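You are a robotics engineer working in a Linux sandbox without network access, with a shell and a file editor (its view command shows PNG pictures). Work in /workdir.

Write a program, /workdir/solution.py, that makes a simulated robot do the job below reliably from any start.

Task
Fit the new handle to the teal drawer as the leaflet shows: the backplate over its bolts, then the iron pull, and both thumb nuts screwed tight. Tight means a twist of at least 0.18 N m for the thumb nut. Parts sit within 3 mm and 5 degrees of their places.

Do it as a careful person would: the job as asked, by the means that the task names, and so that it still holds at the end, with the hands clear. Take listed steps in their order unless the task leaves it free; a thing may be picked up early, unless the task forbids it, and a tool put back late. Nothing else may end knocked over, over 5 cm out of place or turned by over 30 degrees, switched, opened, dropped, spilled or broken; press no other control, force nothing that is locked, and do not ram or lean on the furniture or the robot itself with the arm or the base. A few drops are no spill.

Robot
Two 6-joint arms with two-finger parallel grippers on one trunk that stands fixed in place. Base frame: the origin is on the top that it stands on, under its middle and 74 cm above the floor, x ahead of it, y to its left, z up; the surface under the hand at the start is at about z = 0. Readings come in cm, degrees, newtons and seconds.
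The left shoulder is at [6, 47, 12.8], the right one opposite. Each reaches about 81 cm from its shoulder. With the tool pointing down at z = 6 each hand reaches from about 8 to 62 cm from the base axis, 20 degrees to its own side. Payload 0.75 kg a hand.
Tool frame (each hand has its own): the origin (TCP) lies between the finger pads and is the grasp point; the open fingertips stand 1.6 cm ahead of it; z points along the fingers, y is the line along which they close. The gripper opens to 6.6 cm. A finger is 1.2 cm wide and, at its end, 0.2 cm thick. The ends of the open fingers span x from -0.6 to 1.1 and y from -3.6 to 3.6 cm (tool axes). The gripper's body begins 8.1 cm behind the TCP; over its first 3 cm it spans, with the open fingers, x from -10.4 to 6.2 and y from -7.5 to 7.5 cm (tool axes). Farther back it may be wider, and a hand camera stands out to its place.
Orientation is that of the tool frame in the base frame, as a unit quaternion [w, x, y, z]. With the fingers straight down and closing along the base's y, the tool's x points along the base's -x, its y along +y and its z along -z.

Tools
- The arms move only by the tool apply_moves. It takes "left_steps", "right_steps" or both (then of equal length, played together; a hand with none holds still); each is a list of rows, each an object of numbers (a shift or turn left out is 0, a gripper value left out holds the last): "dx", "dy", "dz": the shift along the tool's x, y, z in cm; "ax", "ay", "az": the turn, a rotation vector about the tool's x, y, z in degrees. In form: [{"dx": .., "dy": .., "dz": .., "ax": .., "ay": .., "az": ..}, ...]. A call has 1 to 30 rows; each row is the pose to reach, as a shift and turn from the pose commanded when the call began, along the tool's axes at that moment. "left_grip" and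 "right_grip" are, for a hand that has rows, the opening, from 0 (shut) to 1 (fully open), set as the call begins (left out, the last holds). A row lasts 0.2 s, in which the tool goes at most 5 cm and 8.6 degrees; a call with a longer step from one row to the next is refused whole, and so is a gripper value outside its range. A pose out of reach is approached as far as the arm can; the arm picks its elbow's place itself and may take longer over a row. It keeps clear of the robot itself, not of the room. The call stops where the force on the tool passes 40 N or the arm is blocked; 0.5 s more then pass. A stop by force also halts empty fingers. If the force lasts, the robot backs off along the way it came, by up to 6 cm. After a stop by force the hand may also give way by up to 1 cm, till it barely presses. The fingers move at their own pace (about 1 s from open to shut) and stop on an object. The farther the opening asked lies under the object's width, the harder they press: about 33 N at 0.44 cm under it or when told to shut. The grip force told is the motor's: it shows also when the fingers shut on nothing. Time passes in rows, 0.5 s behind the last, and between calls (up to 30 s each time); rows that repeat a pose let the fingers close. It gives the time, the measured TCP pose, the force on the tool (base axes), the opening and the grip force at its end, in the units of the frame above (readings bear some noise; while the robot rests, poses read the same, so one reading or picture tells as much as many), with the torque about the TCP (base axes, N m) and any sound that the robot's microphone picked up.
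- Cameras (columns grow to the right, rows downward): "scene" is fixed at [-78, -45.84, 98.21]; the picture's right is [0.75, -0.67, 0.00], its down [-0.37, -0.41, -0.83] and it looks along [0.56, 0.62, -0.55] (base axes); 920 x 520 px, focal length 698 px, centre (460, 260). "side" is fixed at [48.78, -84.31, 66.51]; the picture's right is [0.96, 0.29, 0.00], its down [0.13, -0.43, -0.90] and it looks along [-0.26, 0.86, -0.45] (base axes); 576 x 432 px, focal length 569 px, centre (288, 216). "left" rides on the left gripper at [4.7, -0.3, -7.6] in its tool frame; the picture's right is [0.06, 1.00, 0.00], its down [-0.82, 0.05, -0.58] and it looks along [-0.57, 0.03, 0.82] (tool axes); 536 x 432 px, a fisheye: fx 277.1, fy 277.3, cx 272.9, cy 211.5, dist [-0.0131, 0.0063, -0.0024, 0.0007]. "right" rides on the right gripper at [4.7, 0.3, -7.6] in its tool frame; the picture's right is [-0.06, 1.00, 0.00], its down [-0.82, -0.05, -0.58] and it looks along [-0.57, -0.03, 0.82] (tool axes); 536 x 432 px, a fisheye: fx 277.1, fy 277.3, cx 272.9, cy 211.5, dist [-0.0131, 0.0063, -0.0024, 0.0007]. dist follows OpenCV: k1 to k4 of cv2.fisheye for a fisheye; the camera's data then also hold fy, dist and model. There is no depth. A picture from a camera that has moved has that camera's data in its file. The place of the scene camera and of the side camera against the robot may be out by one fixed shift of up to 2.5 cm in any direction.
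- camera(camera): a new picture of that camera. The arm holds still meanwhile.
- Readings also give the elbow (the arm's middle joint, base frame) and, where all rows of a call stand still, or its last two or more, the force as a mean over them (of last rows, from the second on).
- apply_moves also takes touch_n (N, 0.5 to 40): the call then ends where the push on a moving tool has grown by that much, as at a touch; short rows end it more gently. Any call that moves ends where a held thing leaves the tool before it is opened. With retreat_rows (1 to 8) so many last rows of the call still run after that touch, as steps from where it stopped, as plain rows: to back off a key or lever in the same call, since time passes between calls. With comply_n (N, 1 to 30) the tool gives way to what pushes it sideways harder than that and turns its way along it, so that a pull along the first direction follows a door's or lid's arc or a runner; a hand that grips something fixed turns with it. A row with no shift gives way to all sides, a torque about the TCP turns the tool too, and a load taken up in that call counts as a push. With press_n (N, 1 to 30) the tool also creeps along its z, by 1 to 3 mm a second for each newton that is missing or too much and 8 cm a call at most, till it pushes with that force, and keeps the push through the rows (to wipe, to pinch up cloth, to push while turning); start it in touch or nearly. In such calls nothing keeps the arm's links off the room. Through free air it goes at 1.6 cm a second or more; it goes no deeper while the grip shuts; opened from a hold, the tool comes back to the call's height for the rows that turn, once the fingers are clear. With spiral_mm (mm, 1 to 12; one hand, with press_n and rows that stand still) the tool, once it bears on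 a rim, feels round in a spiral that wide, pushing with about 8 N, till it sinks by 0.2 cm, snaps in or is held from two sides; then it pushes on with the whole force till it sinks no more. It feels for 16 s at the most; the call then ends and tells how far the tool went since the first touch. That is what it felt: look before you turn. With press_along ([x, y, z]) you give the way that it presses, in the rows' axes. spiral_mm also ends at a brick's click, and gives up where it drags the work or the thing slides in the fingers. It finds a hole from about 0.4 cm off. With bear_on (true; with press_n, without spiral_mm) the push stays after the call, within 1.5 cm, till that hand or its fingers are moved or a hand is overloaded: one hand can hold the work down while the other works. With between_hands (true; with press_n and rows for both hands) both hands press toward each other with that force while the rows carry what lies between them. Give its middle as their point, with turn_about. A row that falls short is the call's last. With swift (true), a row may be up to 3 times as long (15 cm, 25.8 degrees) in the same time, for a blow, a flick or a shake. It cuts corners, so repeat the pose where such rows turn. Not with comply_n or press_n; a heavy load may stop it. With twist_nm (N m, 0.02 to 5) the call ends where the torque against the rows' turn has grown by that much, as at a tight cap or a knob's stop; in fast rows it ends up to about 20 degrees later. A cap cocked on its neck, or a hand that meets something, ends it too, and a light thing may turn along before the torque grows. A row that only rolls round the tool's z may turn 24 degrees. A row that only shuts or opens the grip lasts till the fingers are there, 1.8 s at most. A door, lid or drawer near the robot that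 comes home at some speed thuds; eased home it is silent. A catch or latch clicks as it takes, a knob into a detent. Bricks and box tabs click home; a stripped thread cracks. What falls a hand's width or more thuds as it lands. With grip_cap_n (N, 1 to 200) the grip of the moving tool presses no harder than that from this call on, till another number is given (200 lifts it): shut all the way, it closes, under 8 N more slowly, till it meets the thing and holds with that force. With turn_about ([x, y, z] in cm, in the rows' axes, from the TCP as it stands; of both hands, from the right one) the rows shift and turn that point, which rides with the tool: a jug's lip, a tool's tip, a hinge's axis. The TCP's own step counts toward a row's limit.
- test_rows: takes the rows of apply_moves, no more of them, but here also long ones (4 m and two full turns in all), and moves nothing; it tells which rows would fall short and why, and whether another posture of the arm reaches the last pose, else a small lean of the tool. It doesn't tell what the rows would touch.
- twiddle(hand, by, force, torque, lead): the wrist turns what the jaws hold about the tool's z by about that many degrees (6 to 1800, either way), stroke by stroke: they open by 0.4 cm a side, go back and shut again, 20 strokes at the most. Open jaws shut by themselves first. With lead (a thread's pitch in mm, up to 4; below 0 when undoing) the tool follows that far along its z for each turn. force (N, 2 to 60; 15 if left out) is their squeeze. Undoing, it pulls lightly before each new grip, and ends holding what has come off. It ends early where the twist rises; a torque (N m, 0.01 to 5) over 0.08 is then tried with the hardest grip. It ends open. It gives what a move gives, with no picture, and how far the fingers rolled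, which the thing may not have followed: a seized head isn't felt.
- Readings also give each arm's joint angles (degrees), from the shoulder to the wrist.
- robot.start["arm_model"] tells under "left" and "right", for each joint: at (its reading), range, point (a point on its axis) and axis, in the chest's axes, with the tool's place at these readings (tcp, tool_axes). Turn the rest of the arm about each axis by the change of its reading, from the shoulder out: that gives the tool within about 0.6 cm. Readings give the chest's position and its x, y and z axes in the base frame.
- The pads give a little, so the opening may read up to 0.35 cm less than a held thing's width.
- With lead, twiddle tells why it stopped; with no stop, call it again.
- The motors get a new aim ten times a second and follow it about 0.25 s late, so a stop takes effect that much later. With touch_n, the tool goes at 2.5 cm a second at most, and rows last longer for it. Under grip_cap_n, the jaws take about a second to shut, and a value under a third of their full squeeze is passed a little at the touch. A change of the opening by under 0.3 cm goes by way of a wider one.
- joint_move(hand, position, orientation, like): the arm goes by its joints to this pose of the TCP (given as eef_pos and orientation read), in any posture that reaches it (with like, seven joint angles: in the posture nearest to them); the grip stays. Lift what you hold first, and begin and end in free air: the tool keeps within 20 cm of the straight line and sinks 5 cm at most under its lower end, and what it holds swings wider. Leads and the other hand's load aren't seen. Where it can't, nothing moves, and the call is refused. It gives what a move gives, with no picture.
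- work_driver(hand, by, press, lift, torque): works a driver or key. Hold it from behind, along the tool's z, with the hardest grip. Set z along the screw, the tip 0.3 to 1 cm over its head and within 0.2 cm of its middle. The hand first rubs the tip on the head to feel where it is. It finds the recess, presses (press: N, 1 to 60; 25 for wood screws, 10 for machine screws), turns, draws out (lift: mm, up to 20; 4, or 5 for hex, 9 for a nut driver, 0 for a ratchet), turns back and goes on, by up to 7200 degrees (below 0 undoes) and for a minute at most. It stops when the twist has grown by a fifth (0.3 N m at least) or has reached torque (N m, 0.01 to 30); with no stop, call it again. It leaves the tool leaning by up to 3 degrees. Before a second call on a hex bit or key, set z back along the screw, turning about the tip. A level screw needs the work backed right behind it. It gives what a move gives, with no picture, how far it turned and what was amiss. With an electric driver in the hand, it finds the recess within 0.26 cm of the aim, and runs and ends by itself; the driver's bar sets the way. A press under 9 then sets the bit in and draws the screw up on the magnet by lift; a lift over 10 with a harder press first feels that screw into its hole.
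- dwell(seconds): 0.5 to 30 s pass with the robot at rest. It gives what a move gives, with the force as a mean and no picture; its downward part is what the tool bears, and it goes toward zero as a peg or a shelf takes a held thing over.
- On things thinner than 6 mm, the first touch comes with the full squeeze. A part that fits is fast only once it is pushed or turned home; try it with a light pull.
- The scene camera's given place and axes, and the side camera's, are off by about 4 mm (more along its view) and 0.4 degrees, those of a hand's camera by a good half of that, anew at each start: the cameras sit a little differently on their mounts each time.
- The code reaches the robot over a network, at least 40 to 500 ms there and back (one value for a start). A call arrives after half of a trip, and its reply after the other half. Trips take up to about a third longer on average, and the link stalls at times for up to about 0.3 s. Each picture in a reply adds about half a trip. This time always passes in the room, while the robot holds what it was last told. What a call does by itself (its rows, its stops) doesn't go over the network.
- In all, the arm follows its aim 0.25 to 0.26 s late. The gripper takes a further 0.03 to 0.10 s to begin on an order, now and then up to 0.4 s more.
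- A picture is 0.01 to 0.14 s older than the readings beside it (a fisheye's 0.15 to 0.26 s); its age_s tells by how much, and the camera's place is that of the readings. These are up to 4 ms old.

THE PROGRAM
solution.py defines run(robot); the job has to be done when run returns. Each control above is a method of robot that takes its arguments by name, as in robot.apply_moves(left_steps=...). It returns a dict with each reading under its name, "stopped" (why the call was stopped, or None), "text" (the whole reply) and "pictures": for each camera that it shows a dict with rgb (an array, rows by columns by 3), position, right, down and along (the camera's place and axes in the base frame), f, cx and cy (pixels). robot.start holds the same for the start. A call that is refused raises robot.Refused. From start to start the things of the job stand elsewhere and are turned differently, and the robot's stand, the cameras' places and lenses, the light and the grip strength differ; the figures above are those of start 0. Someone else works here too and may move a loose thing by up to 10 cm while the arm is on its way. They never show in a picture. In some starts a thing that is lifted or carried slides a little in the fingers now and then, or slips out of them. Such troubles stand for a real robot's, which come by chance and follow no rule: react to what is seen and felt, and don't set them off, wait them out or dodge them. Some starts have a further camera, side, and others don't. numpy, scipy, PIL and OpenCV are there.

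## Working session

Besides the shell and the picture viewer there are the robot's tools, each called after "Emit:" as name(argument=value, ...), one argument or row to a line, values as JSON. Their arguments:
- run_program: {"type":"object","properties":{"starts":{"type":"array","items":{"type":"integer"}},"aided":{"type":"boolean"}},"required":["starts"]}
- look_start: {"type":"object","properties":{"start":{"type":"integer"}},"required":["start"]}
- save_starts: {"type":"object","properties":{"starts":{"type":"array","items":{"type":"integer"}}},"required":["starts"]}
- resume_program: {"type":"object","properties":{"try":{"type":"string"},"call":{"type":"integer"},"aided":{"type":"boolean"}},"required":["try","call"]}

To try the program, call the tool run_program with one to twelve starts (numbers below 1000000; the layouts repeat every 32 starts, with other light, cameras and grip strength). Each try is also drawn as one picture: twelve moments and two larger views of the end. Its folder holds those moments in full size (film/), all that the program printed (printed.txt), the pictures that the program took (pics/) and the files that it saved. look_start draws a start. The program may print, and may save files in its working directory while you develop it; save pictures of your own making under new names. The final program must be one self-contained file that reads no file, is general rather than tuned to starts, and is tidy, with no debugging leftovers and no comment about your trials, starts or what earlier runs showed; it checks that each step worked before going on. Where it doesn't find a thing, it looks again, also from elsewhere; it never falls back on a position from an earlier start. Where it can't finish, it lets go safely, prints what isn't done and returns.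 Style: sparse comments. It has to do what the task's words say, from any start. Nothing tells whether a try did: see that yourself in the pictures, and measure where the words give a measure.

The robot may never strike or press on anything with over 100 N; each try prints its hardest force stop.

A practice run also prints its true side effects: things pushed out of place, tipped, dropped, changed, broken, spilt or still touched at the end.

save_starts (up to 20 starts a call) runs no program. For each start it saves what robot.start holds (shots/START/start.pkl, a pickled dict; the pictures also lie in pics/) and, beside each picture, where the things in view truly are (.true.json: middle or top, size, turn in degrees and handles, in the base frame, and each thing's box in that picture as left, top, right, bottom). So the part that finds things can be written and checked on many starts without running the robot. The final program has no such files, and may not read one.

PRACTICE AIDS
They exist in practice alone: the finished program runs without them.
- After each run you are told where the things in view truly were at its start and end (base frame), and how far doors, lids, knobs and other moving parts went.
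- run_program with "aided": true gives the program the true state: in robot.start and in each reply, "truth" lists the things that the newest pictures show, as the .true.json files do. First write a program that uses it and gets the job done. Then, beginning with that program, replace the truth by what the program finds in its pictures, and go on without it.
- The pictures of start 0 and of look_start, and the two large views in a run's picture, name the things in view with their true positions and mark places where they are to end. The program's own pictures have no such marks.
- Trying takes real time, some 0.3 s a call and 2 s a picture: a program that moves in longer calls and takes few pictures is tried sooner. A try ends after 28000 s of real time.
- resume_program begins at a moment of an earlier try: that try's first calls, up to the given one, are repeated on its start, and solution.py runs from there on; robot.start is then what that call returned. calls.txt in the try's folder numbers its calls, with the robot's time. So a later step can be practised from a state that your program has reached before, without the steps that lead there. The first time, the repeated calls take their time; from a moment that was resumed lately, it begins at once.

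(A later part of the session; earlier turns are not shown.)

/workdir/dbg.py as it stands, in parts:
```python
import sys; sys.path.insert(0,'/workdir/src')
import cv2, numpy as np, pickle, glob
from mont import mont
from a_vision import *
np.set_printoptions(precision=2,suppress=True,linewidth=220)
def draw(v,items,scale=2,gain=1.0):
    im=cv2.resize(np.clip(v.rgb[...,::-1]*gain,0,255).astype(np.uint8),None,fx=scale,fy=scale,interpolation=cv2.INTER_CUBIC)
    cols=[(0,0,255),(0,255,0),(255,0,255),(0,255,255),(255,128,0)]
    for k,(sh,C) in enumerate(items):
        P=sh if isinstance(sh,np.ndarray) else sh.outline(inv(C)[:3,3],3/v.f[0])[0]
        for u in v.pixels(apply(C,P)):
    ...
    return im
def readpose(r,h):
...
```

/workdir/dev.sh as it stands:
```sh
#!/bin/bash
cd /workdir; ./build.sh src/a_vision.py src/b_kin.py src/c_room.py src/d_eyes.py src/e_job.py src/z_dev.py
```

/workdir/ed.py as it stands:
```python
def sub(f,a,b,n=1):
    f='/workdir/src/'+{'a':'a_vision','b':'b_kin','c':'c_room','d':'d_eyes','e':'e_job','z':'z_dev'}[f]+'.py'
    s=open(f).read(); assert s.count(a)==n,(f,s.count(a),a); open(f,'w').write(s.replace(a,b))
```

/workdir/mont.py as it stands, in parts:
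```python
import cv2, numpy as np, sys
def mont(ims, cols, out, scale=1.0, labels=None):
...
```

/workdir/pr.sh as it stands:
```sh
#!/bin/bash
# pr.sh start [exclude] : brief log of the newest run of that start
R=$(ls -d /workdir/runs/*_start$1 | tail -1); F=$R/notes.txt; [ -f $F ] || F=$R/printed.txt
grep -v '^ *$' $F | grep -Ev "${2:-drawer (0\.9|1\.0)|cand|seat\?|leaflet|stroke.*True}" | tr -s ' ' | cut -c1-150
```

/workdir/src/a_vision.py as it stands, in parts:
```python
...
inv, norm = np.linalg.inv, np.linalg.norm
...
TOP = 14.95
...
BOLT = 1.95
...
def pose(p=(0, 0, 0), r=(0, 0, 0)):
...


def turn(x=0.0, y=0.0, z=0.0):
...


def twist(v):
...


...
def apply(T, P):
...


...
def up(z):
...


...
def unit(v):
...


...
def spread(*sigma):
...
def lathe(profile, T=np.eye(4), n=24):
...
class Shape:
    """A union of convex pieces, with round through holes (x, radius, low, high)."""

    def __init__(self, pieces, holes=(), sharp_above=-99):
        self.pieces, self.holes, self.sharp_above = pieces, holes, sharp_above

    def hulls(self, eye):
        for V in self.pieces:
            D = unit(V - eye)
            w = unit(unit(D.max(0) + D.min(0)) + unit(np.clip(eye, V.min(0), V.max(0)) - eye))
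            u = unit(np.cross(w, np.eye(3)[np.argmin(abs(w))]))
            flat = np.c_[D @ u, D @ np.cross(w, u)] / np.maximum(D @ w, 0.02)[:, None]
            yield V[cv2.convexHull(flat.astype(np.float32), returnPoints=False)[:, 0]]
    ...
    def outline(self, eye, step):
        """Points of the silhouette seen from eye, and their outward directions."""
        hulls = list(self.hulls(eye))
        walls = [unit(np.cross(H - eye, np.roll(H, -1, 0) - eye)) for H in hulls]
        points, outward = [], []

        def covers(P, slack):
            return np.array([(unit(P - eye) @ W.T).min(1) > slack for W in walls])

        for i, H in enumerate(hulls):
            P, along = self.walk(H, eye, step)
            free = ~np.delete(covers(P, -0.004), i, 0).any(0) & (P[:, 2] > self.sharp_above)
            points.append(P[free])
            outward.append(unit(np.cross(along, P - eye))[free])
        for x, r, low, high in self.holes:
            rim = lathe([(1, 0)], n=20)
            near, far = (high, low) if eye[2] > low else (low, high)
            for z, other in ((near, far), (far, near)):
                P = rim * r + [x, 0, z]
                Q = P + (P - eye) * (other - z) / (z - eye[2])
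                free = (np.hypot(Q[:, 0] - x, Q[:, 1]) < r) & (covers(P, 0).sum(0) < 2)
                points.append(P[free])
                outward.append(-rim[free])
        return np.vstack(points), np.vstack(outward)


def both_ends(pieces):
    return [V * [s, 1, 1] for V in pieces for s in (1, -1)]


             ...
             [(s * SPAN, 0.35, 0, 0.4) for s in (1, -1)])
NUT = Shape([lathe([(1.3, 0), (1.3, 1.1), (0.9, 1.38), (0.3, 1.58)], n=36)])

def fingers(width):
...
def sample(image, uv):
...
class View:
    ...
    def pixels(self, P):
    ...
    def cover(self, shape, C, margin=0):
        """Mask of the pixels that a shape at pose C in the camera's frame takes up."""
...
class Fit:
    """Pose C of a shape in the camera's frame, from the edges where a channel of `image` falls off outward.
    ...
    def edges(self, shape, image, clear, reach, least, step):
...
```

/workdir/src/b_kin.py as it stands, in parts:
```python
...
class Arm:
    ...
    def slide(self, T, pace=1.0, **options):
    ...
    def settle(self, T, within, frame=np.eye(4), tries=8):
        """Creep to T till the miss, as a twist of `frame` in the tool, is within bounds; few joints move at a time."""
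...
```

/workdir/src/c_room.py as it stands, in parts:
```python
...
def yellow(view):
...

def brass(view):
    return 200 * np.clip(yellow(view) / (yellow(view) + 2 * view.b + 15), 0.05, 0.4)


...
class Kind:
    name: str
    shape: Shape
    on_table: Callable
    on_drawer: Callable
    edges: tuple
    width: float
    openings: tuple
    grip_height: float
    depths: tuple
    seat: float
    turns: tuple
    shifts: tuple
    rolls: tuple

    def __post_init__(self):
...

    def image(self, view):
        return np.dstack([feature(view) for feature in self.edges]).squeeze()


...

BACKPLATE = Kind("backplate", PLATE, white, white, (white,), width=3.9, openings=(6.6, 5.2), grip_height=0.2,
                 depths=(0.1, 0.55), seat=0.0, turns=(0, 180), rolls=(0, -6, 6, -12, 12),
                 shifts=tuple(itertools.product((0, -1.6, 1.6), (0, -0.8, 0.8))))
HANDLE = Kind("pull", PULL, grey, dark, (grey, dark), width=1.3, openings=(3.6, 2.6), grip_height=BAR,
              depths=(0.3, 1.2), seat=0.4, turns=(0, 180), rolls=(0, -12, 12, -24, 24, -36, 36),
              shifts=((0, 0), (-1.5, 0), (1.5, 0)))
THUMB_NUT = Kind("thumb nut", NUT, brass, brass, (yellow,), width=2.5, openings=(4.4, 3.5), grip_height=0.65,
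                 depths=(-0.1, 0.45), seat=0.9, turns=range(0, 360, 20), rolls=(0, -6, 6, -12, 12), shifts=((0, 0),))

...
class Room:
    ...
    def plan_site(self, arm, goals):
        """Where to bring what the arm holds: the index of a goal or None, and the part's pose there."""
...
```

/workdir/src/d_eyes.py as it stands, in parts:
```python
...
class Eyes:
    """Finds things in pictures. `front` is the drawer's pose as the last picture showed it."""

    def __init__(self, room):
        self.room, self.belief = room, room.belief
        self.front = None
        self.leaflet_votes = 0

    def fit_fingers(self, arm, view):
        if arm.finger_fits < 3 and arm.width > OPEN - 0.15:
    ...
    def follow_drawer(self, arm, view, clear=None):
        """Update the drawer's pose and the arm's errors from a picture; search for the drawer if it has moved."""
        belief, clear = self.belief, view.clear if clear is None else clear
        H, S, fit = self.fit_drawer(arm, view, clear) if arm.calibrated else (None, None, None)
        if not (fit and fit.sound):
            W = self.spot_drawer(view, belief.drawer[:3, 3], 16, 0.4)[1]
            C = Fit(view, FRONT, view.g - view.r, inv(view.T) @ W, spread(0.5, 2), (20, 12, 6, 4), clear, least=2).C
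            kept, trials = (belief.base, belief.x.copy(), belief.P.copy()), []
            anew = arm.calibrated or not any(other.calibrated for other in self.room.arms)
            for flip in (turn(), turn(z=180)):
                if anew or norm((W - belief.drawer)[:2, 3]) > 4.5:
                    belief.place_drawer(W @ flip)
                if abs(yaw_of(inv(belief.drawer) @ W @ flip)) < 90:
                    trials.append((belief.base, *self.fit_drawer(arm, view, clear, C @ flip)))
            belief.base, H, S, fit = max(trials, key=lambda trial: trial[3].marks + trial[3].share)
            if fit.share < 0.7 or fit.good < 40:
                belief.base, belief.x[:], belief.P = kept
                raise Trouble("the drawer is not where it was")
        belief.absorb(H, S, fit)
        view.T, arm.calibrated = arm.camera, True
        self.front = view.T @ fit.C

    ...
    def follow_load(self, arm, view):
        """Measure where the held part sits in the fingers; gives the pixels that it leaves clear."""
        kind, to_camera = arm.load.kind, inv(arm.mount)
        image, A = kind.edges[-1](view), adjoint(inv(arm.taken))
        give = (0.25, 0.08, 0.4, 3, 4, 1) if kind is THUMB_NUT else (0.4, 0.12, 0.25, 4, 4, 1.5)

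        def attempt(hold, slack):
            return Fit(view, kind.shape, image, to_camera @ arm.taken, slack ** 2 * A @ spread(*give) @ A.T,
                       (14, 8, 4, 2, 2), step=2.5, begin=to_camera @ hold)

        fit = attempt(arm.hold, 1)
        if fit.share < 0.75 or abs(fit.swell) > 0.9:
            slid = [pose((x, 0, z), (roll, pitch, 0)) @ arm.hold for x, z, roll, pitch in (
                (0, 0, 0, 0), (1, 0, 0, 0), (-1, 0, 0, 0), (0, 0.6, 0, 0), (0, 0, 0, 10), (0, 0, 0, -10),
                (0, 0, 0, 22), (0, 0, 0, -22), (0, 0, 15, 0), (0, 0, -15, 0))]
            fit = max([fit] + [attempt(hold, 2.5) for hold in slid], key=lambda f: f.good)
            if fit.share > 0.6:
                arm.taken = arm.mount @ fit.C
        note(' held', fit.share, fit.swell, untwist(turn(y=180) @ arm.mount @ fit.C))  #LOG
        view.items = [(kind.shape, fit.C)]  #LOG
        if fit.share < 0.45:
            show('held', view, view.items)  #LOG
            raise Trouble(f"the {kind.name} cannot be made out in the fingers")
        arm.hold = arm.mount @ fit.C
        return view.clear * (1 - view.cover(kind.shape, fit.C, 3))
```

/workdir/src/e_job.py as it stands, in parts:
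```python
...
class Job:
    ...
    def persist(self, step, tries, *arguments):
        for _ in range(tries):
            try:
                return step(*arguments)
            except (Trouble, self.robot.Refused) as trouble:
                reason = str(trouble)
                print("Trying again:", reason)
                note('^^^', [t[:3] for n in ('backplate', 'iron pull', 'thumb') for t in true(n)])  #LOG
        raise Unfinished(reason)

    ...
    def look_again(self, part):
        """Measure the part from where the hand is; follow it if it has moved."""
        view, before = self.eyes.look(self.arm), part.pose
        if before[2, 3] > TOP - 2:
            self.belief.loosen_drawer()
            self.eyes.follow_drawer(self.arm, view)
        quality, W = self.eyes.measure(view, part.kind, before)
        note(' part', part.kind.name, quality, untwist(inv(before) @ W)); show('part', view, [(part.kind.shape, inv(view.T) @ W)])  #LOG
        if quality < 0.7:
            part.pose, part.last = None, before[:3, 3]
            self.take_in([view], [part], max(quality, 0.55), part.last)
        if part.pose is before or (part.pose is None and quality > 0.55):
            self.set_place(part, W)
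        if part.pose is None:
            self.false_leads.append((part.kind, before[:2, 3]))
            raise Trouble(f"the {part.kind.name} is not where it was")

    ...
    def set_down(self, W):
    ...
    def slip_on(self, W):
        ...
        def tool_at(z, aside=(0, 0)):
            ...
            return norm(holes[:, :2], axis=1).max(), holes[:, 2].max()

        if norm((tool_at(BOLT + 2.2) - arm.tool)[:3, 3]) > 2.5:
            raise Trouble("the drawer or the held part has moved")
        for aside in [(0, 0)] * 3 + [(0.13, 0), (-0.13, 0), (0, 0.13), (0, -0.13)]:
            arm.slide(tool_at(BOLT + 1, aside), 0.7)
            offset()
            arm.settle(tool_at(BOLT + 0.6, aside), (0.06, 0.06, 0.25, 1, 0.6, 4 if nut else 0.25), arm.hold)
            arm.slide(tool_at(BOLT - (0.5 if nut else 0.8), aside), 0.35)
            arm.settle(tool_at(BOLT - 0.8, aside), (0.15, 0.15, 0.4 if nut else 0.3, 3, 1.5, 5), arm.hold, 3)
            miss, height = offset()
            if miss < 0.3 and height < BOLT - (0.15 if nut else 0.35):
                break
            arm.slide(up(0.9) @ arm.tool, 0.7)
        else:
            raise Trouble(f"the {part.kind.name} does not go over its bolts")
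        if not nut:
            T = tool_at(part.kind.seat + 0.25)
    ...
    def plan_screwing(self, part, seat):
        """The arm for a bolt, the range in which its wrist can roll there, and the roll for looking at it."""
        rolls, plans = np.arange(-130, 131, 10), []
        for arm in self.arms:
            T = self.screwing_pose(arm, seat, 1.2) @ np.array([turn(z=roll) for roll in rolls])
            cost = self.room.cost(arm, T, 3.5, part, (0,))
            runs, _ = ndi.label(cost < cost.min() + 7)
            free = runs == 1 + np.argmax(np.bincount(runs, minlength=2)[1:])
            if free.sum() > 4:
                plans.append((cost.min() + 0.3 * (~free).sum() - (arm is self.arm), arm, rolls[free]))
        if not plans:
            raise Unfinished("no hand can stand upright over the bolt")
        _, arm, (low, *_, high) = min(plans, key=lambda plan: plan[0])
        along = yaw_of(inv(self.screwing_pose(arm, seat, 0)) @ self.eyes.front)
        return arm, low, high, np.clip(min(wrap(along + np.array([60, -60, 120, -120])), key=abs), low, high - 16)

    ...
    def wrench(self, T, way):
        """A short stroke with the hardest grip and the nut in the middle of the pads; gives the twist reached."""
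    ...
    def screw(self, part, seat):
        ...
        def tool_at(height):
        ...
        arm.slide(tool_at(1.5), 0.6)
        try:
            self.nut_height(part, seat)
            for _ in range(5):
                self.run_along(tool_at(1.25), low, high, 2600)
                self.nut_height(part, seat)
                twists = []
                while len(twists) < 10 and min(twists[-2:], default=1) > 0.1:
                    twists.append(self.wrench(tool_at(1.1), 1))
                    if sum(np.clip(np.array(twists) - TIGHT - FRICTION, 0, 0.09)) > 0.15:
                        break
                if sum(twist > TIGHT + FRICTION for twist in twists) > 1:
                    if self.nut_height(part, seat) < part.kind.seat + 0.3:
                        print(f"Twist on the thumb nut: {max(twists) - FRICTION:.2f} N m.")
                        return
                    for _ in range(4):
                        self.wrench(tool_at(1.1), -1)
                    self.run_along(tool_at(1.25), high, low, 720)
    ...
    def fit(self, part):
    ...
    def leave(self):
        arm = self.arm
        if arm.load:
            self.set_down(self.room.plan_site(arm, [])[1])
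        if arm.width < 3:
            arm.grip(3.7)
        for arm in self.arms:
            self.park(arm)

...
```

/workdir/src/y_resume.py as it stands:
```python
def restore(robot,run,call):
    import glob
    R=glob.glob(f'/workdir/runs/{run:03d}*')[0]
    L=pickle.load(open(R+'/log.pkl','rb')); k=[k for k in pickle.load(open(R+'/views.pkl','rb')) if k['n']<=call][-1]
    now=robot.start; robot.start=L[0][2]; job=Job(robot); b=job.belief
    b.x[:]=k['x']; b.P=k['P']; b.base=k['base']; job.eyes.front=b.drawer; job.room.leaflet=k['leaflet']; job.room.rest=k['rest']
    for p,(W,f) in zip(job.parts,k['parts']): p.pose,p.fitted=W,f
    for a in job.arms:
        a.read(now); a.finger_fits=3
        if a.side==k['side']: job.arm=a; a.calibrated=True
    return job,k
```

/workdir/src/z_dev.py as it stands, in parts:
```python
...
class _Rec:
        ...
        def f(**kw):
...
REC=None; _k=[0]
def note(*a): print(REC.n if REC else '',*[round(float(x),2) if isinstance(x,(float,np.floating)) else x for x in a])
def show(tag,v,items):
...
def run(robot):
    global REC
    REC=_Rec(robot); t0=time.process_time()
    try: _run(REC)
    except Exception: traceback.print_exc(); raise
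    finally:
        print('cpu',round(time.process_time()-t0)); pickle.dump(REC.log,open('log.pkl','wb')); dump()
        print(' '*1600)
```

```bash
cd /workdir
cat > ds.py <<'E'
from dbg import *
from d_eyes import *
import os
def views(R):
    L=pickle.load(open(R+'/log.pkl','rb')); out=[]
    for k in pickle.load(open(R+'/views.pkl','rb')):
        v=View(L[k['n']][2]['pictures'][k['side']]); v.T=k['T']; v.k=k; v.name=R.split('/')[-1].replace('_start','/')+':%d'%k['n']
        v.lens_clear=v.clear; v.clear=v.clear*(1-v.cover(fingers(k['width']),inv(k['mount']),4)); out.append(v)
    return out
def truths(v,name):
    """true poses mapped into the believed frame through the drawer"""
    k=v.k; d=[t for t in k['truth'] if 'drawer' in t['name']]; M=np.eye(4)
    if d and k['base'] is not None and k['calibrated']:
        D=k['base']@twist(k['x'][24:]); M=pose([*(D[:2,3]-d[0]['centre'][:2]),0])
    return [(apply(M,t['centre']),t['yaw'],t['tilt']) for t in k['truth'] if name in t['name']]
def cropat(v,p,r,size=150,im=None,sc=1):
    c=apply(inv(v.T),p); u=v.pixels(c); R=r/norm(c)*v.f[0]
    x,y=np.meshgrid(*[np.linspace(a-R,a+R,size) for a in u])
    return cv2.remap(np.clip(v.rgb[...,::-1],0,255).astype(np.uint8) if im is None else im,np.float32((x+.5)*sc-.5),np.float32((y+.5)*sc-.5),cv2.INTER_CUBIC)
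E
python3 - <<'E'
from ds import *
ims=[];lab=[]
for R in ('runs/021_start29','runs/021_start0'):
    for v in views(R):
        for p,yaw,tilt in truths(v,'thumb'):
            c=apply(inv(v.T),p)
            if norm(c)<15 and sample(v.lens_clear,v.pixels(c[None]))[0]: ims.append(cropat(v,p,2.1)); lab.append(f'{v.k["n"]} t{tilt}')
print(len(ims)); mont(ims[:60],10,'v/a.png',1,lab)
E
```

```text
Traceback (most recent call last):
  File "<stdin>", line 4, in <module>
  File "/workdir/ds.py", line 8, in views
    v.lens_clear=v.clear; v.clear=v.clear*(1-v.cover(fingers(k['width']),inv(k['mount']),4)); out.append(v)
                                             ~~~~~~~^^^^^^^^^^^^^^^^^^^^^^^^^^^^^^^^^^^^^^^
  File "/workdir/src/a_vision.py", line 224, in cover
    uv = self.pixels(apply(C, shape.walk(H, eye, 2 / self.f[0])[0]))
  File "/workdir/src/a_vision.py", line 209, in pixels
    return P[..., :2] * (self.bend(np.minimum(np.arctan2(r, P[..., 2]), 1.7)) / r)[..., None] * self.f + self.c
                         ~~~~~~~~~^^^^^^^^^^^^^^^^^^^^^^^^^^^^^^^^^^^^^^^^^^^
  File "/workdir/src/a_vision.py", line 203, in bend
    return t * (1 + sum(k * t ** (2 * i + 2) for i, k in enumerate(self.k)))
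                    ~~~^^^^^^^^^^^^^^^^^^^^^^^^^^^^^^^^^^^^^^^^^^^^^^^^^^^^
  File "/workdir/src/a_vision.py", line 203, in <genexpr>
    return t * (1 + sum(k * t ** (2 * i + 2) for i, k in enumerate(self.k)))
                        ~~^~~~~~~~~~~~~~~~~~
numpy._core._exceptions._UFuncNoLoopError: ufunc 'multiply' did not contain a loop with signature matching types (dtype('<U1'), dtype('float64')) -> None
```

View /workdir/v/a.png

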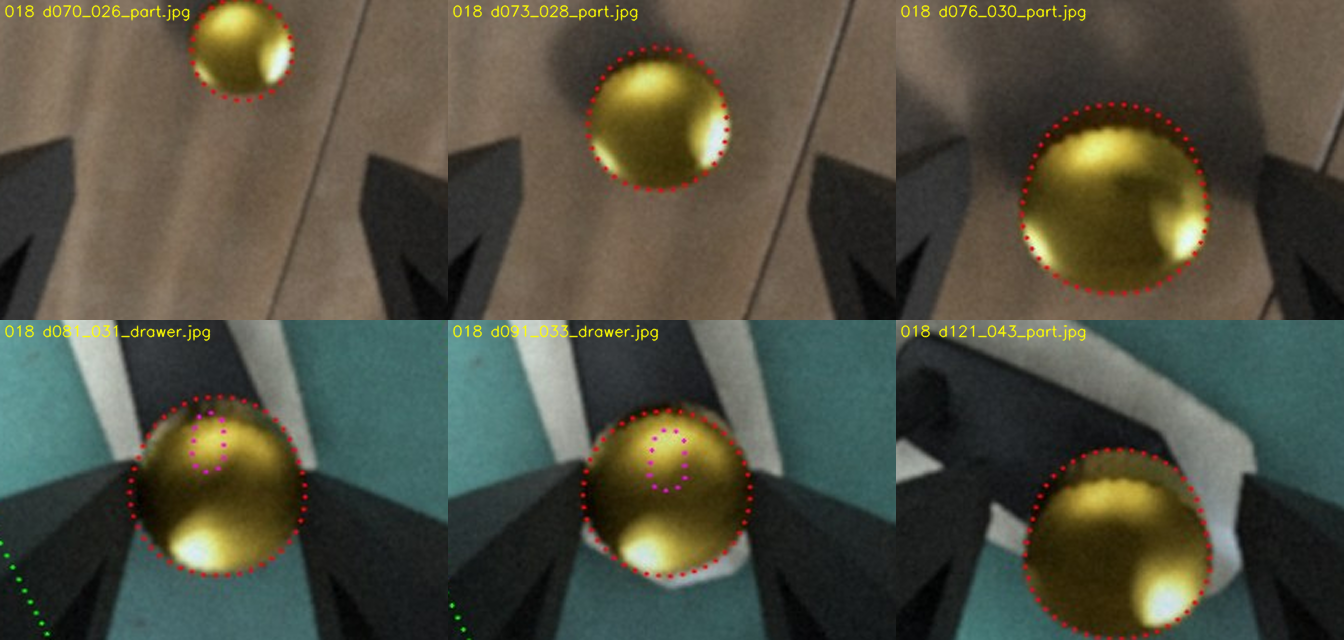

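```bash
cd /workdir && sed -i 's/v\.k\b/v.kept/g' ds.py && python3 - <<'E'
from ds import *
ims=[];lab=[]
for R in ('runs/021_start29','runs/021_start0'):
    for v in views(R):
        for p,yaw,tilt in truths(v,'thumb'):
            c=apply(inv(v.T),p)
            if norm(c)<15 and sample(v.lens_clear,v.pixels(c[None]))[0]: ims.append(cropat(v,p,2.1)); lab.append(f'{v.kept["n"]} t{tilt}')
print(len(ims)); mont(ims[:60],10,'v/a.png',1,lab)
E
```

```text
81
```

View /workdir/v/a.png

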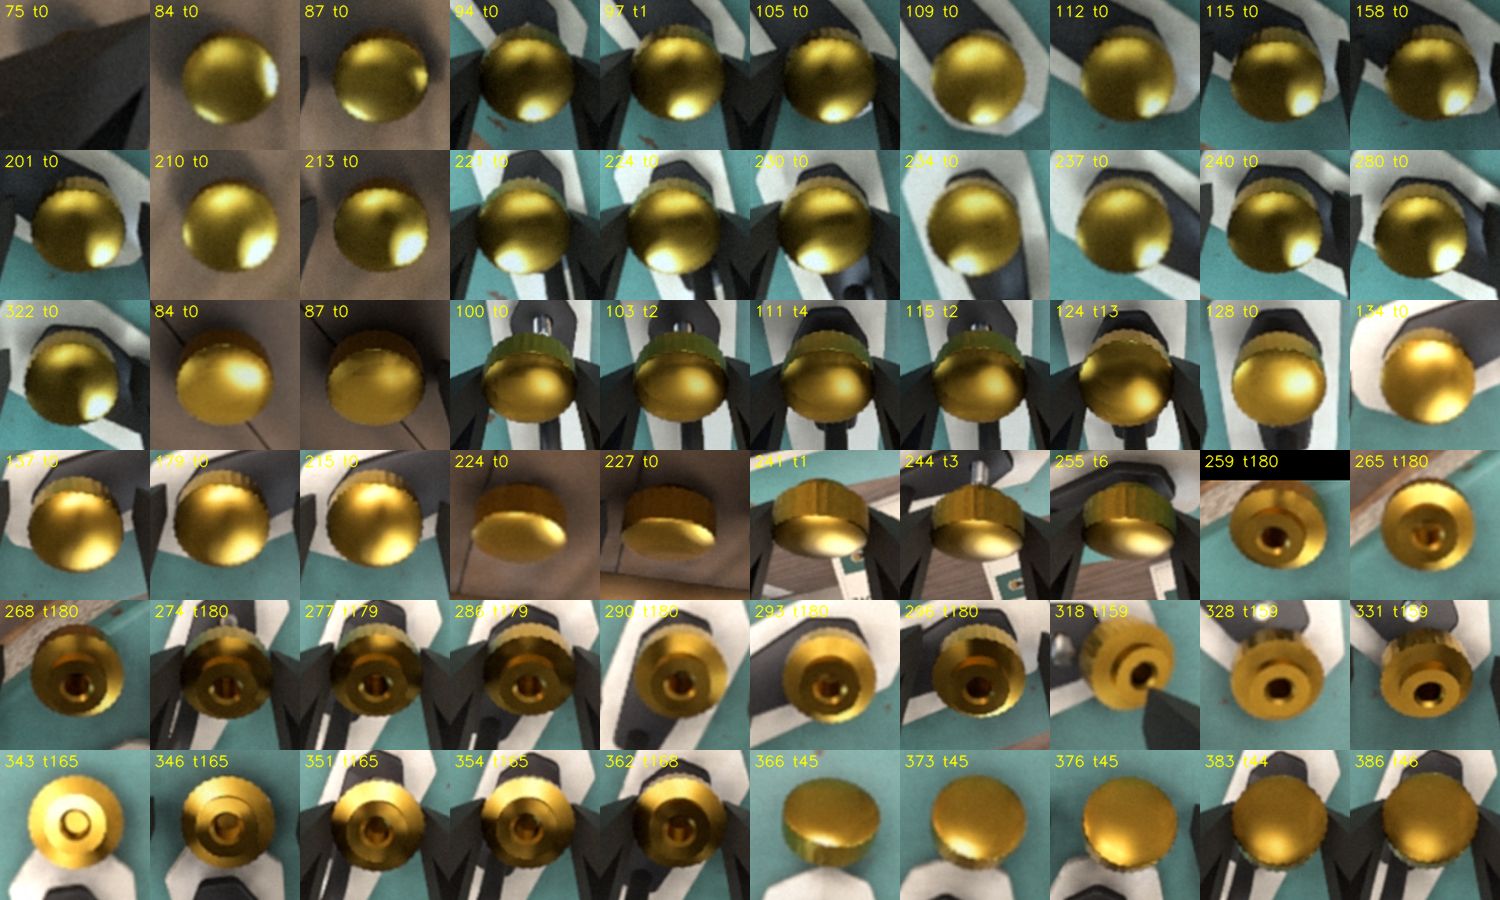

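```bash
cd /workdir && cat > t17.py <<'E'
from ds import *
V={v.kept['n']:v for v in views('runs/021_start0')}
prof=eval(sys.argv[1])
ims=[]
def D(v): return v.kept['base']@twist(v.kept['x'][24:])
nxt={n:V[m] for n,m in zip(sorted(V),sorted(V)[1:])}
for n,W in ((179,'bolt'),(215,'bolt'),(87,0),(227,0),(268,1),(265,1),(328,2),(244,3)):
    v=V[n]; p=min([t[0] for t in truths(v,'thumb')],key=lambda p:norm(p-v.T[:3,3]))
    sh=Shape([lathe(prof[2:],n=36)]); img=np.dstack([yellow(v),.5*brass(v)])
    if W=='bolt': C=inv(v.T)@D(nxt[n])@pose((-8,0,.9))
    else:
        C=inv(v.T)@pose(p,(180*(W in(1,2)),0,0))@up(-.8)
    f=Fit(v,sh,img,C,spread(.5,.5,.03 if W!=3 else .3,.1+5*(W in(2,3)),.1+5*(W in(2,3)),.01),(16,8,4,2,2),step=2); print(n,f.shift,f.swell.round(2),round(f.share,2)); C=f.C
    im=cropat(v,apply(v.T@C,[0,0,.8]),1.7,380); c=apply(C,[0,0,.8]); u0=v.pixels(c); R=1.7/norm(c)*v.f[0]
    im=np.uint8(255*(im/255.)**.7)
    for k,(r,z) in enumerate(prof):
        for u in v.pixels(apply(C,lathe([(r,z)],n=30))): cv2.circle(im,tuple(np.round((u-u0+R)/(2*R)*379).astype(int)),1,[(0,0,255),(0,255,0),(255,0,255),(255,255,0),(255,0,0),(255,255,255)][k%6],-1)
    ims.append(im)
mont(ims,4,'v/a.png')
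E
python3 t17.py "[(.72,0),(.72,.3),(1.3,.5),(1.3,1.35),(.8,1.52)]"
```

```text
179 [-0.03  0.01 -0.   -0.    0.    0.  ] -0.15 0.93
215 [-0.03  0.02 -0.   -0.    0.    0.  ] -0.14 0.85
87 [ 0.01  0.03  0.02  0.01 -0.01 -0.  ] 1.32 0.86
227 [-0.18  0.07 -0.01 -0.01 -0.01 -0.  ] 0.04 0.8
268 [ 0.05 -0.06  0.01  0.    0.    0.  ] -0.69 0.91
265 [ 0.13  0.02  0.01 -0.   -0.   -0.  ] -1.03 1.0
328 [-0.06 -0.01  0.    1.19  0.94  0.  ] -0.34 0.86
244 [ 0.29 -0.19 -0.23 -0.87 -1.75  0.  ] -0.14 0.72
```

View /workdir/v/a.png

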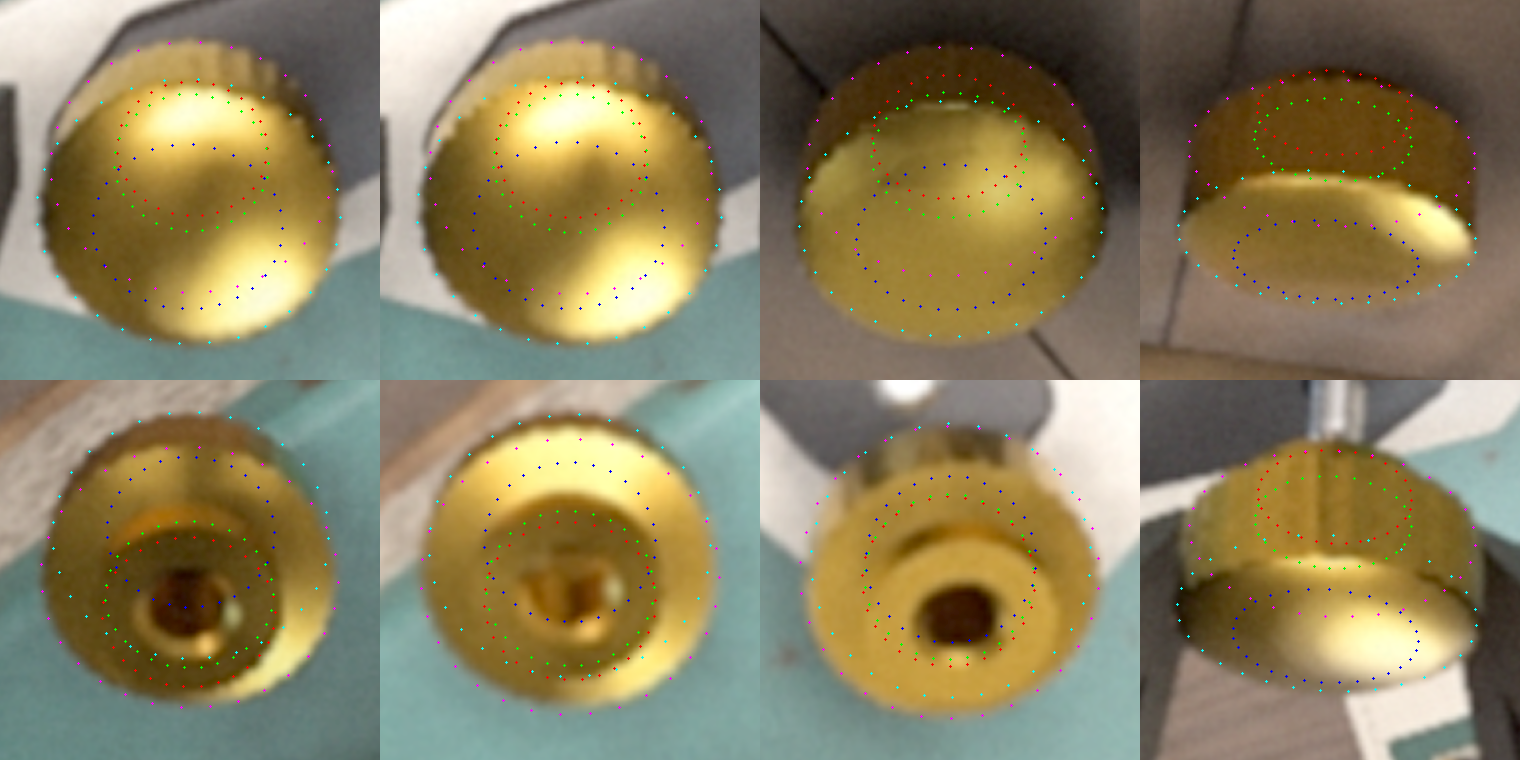

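```bash
cd /workdir
python3 - <<'E'
from ed import sub
sub('a','''    """A union of convex pieces, with round through holes (x, radius, low, high)."""

    def __init__(self, pieces, holes=(), sharp_above=-99):
        self.pieces, self.holes, self.sharp_above = pieces, holes, sharp_above''','''    """A union of convex pieces, with round through holes (x, radius, low, high) and round creases (radius, z)."""

    def __init__(self, pieces, holes=(), creases=(), sharp_above=-99):
        self.pieces, self.holes, self.creases, self.sharp_above = pieces, holes, creases, sharp_above''')
sub('a','''                outward.append(-rim[free])
''','''                outward.append(-rim[free])
        for r, z in self.creases:
            rim = lathe([(1, 0)], n=int(2 * np.pi * r / norm(eye) / step) + 1)
            rim = rim[(unit(eye - rim * r - [0, 0, z]) * rim).sum(1) > 0.012 * norm(eye)]
            points.append(rim * r + [0, 0, z])
            outward.append(rim)
''')
sub('a','NUT = Shape([lathe([(1.3, 0), (1.3, 1.1), (0.9, 1.38), (0.3, 1.58)], n=36)])','NUT = Shape([lathe([(0.75, 0), (1.28, 0.57), (1.28, 1.38), (0.8, 1.53), (0.2, 1.6)], n=36)], creases=[(1.25, 1.39)])')
sub('c','''grip_height=0.65,
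                 depths=(-0.1, 0.45)''','''grip_height=1.05,
                 depths=(0.2, 0.85)''')
E
cat > t18.py <<'E'
from ds import *
def D(v): return v.kept['base']@twist(v.kept['x'][24:])
def ratio(v): return 100*yellow(v)/(yellow(v)+2*v.b+25)
chs={'y':lambda v:yellow(v),'y+r':lambda v:np.dstack([yellow(v),ratio(v)]),'ly':lambda v:40*np.log(np.maximum(yellow(v),0)+15),'sq':lambda v:10*np.sqrt(np.maximum(yellow(v)-.3*v.b,0)+4)}
res={k:{'bolt':[],'table':[],'held':[]} for k in chs}
for R in sys.argv[1:]:
    V=views(R)
    for v,nx in zip(V,V[1:]+V[-1:]):
        for p,yaw,tilt in truths(v,'thumb'):
            c=apply(inv(v.T),p)
            if not(norm(c)<22 and tilt<3 and sample(v.clear,v.pixels(c[None]))[0]): continue
            for name,ch in chs.items():
                if v.kept['load']:
                    if norm(c)>11: continue
                    kind='held'; C=inv(v.T)@pose(p)@up(-.8); S=spread(.3,.3,.4,3,3,.01)
                elif p[2]>16.5: kind='bolt'; x=apply(inv(D(nx)),p)[0]; C=inv(v.T)@D(nx)@pose((8*np.sign(x),0,p[2]-.8-TOP)); S=spread(.12,.12,.6,1,1,.01)
                else: kind='table'; C=inv(v.T)@pose(p)@up(-.8); S=spread(1,1,.1,.4,.4,.01)
                far=norm(c); f=Fit(v,NUT,ch(v),C,S,(int(np.clip(300/far,5,16)),int(np.clip(150/far,4,8)),4,2,2),step=2); res[name][kind].append([f.share,f.swell,*f.shift[:3],norm(f.shift[3:])])
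for name in res:
    for kind,a in res[name].items():
        a=np.array(a); print(name,kind,len(a),'share',a[:,0].mean().round(2),a[:,0].min().round(2),'mean',a[:,1:].mean(0),'sd',a[:,1:].std(0),'max',abs(a[:,1:]).max(0))
E
python3 t18.py runs/021_*
```

```text
y bolt 20 share 0.8 0.67 mean [ 0.05  0.02  0.04 -0.04  0.42] sd [0.09 0.04 0.02 0.05 0.17] max [0.18 0.07 0.09 0.17 0.77]
y table 19 share 0.79 0.64 mean [-0.07  0.04  0.05 -0.    0.07] sd [0.34 0.11 0.08 0.05 0.07] max [0.81 0.18 0.21 0.17 0.25]
y held 13 share 0.83 0.54 mean [ 0.02 -0.05  0.09  0.03  2.11] sd [0.02 0.09 0.07 0.06 0.75] max [0.05 0.19 0.25 0.14 3.33]
y+r bolt 20 share 0.83 0.69 mean [ 0.04  0.01  0.04 -0.05  0.4 ] sd [0.1  0.04 0.02 0.06 0.16] max [0.23 0.09 0.08 0.21 0.72]
y+r table 19 share 0.81 0.63 mean [-0.11  0.05  0.05 -0.02  0.08] sd [0.33 0.1  0.07 0.04 0.07] max [0.69 0.17 0.21 0.11 0.26]
y+r held 13 share 0.85 0.76 mean [ 0.03 -0.07  0.09  0.04  1.99] sd [0.04 0.12 0.09 0.05 0.81] max [0.14 0.32 0.24 0.13 3.6 ]
ly bolt 20 share 0.77 0.66 mean [0.21 0.02 0.08 0.08 0.35] sd [0.12 0.06 0.04 0.06 0.2 ] max [0.46 0.1  0.14 0.16 0.84]
ly table 19 share 0.83 0.68 mean [0.19 0.02 0.07 0.02 0.06] sd [0.32 0.11 0.09 0.05 0.07] max [1.02 0.19 0.2  0.22 0.21]
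ly held 13 share 0.8 0.46 mean [ 0.07 -0.08  0.11  0.14  2.16] sd [0.04 0.1  0.11 0.12 0.71] max [0.12 0.19 0.34 0.27 3.69]
sq bolt 20 share 0.79 0.67 mean [ 0.03  0.04  0.03 -0.1   0.43] sd [0.18 0.05 0.03 0.1  0.31] max [0.4  0.13 0.09 0.34 1.03]
sq table 19 share 0.79 0.48 mean [0.1  0.04 0.07 0.01 0.06] sd [0.45 0.12 0.09 0.06 0.07] max [1.05 0.19 0.26 0.21 0.23]
sq held 13 share 0.77 0.61 mean [ 0.01 -0.02  0.11 -0.04  2.15] sd [0.07 0.11 0.08 0.07 1.01] max [0.21 0.29 0.26 0.13 3.73]
```

```bash
cd /workdir && grep -n "^NUT\|creases" src/a_vision.py | head && cat > t19.py <<'E'
from ds import *
def D(v): return v.kept['base']@twist(v.kept['x'][24:])
def ratio(v): return 100*yellow(v)/(yellow(v)+2*v.b+25)
rows=[]
for R in sys.argv[1:]:
    V=views(R)
    for v,nx in zip(V,V[1:]+V[-1:]):
        for p,yaw,tilt in truths(v,'thumb'):
            c=apply(inv(v.T),p)
            if not(norm(c)<12 and tilt<3 and sample(v.clear,v.pixels(c[None]))[0]): continue
            im=np.dstack([yellow(v),ratio(v)])
            f=Fit(v,NUT,im,inv(v.T)@pose(p)@up(-.8),spread(.3,.3,.05,.3,.3,.01),(16,8,4,2,2),step=2)
            P,n,found,strong=f.edges(NUT,im,v.clear,4,3,2); r=((found-v.pixels(apply(f.C,P)))*n).sum(1)*norm(c)/v.f[0]
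            rad=np.hypot(P[:,0],P[:,1]); cre=abs(P[:,2]-NUT.creases[0][1])<1e-6; low=(P[:,2]<.8); top=~cre&(P[:,2]>1.3)
            rows.append([np.median(r[m&strong]) if (m&strong).any() else np.nan for m in(cre,low,top)]+[strong[m].mean() for m in(cre,low,top)])
rows=np.array(rows); print(np.nanmedian(rows,0).round(3).tolist(),np.nanstd(rows,0).round(3).tolist())
E
python3 t19.py runs/021_*
```

```text
96:    """A union of convex pieces, with round through holes (x, radius, low, high) and round creases (radius, z)."""
98:    def __init__(self, pieces, holes=(), creases=(), sharp_above=-99):
99:        self.pieces, self.holes, self.creases, self.sharp_above = pieces, holes, creases, sharp_above
144:        for r, z in self.creases:
172:NUT = Shape([lathe([(0.75, 0), (1.28, 0.57), (1.28, 1.38), (0.8, 1.53), (0.2, 1.6)], n=36)], creases=[(1.25, 1.39)])
[-0.011, 0.005, 0.0, 1.0, 1.0, 1.0] [0.021, 0.018, 0.011, 0.037, 0.046, 0.023]
```

```bash
cd /workdir && python3 - <<'E'
from ed import sub
sub('a','creases=[(1.25, 1.39)]','creases=[(1.24, 1.39)]')
sub('c','''def brass(view):
    return 200 * np.clip(yellow(view) / (yellow(view) + 2 * view.b + 15), 0.05, 0.4)''','''def golden(view):
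    return 100 * yellow(view) / (yellow(view) + 2 * view.b + 22)


def brass(view):
    return 2 * np.clip(golden(view), 5, 40)''')
sub('c','''    edges: tuple
''','''    edges: tuple
    edges_held: tuple
''')
sub('c','''    def image(self, view):
        return np.dstack([feature(view) for feature in self.edges]).squeeze()''','''    def image(self, view, held=False):
        return np.dstack([feature(view) for feature in (self.edges_held if held else self.edges)]).squeeze()''')
sub('c','white, white, (white,), width','white, white, (white,), (white,), width')
sub('c','(grey, dark), width','(grey, dark), (dark,), width')
sub('c','''(yellow,), width=2.5, openings=(4.4, 3.5), grip_height=1.05,
                 depths=(0.2, 0.85), seat=0.9, turns=range(0, 360, 20), rolls=(0, -6, 6, -12, 12), shifts=((0, 0),))''','''(yellow, golden), (yellow, golden), width=2.5, openings=(4.4, 3.5),
                 grip_height=1.05, depths=(0.2, 0.85), seat=0.9, turns=range(0, 360, 20), rolls=(0, -6, 6, -12, 12),
                 shifts=((0, 0),))''')
sub('d','kind.edges[-1](view)','kind.image(view, held=True)')
sub('d','if fit.share < 0.75 or abs(fit.swell) > 0.9:','if fit.share < 0.72 or abs(fit.swell) > 1.4:')
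sub('e','low, high - 16)','low, high - 40)')
sub('e','twists.append(self.wrench(tool_at(1.1), 1))','twists.append(self.wrench(tool_at(1.1) @ turn(z=12 * (len(twists) % 3)), 1))')
sub('e','0, 0.09)) > 0.15:','0, 0.09)) > 0.2:')
sub('e','''arm.settle(tool_at(BOLT - 0.8, aside), (0.15, 0.15, 0.4 if nut else 0.3, 3, 1.5, 5), arm.hold, 3)''','''arm.settle(entered, (0.15, 0.15, 0.25, 3, 1.5, 5), arm.hold, 3)''')
sub('e','''            arm.slide(tool_at(BOLT - (0.5 if nut else 0.8), aside), 0.35)
''','''            entered = tool_at(BOLT - (0.5 if nut else 0.8), aside)
            arm.slide(entered, 0.35)
''')
sub('e','''        if quality < 0.7:
''','''        if quality < 0.62:
''')
sub('e','''                print("Trying again:", reason)
                note('^^^', ''','''                print("Trying again:", reason)
                note('^^^', reason[:60], ''')
sub('e','''            self.set_down(self.room.plan_site(arm, [])[1])''','''            self.set_down(arm.load.pose)''')
sub('z',"def note(*a): print(REC.n if REC else '',*[round(float(x),2) if isinstance(x,(float,np.floating)) else x for x in a])","""_F=open('notes.txt','w'); _print=print
def print(*a): _print(*a,file=_F,flush=True)
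def note(*a): print(REC.n if REC else '',*[round(float(x),2) if isinstance(x,(float,np.floating)) else x for x in a])""")
sub('z',"except Exception: traceback.print_exc(); raise","except Exception: traceback.print_exc(file=_F); _print('CRASH')")
sub('z',"        print(' '*1600)\n","")
E
./dev.sh
cat > ev.sh <<'E'
#!/bin/bash
# ev.sh run : events of all starts of a run
for R in /workdir/runs/$(printf %03d $1)_*; do echo "== ${R##*/}"; grep -E "${2:-\^\^\^|Stopped|Twist|cpu|Error|File|  !}" $R/notes.txt | tr -s ' ' | sed 's/\], /]/g; s/, /,/g' | cut -c1-${3:-150} | head -${4:-14}; done
E
chmod +x ev.sh
```

```text
(no output)
```

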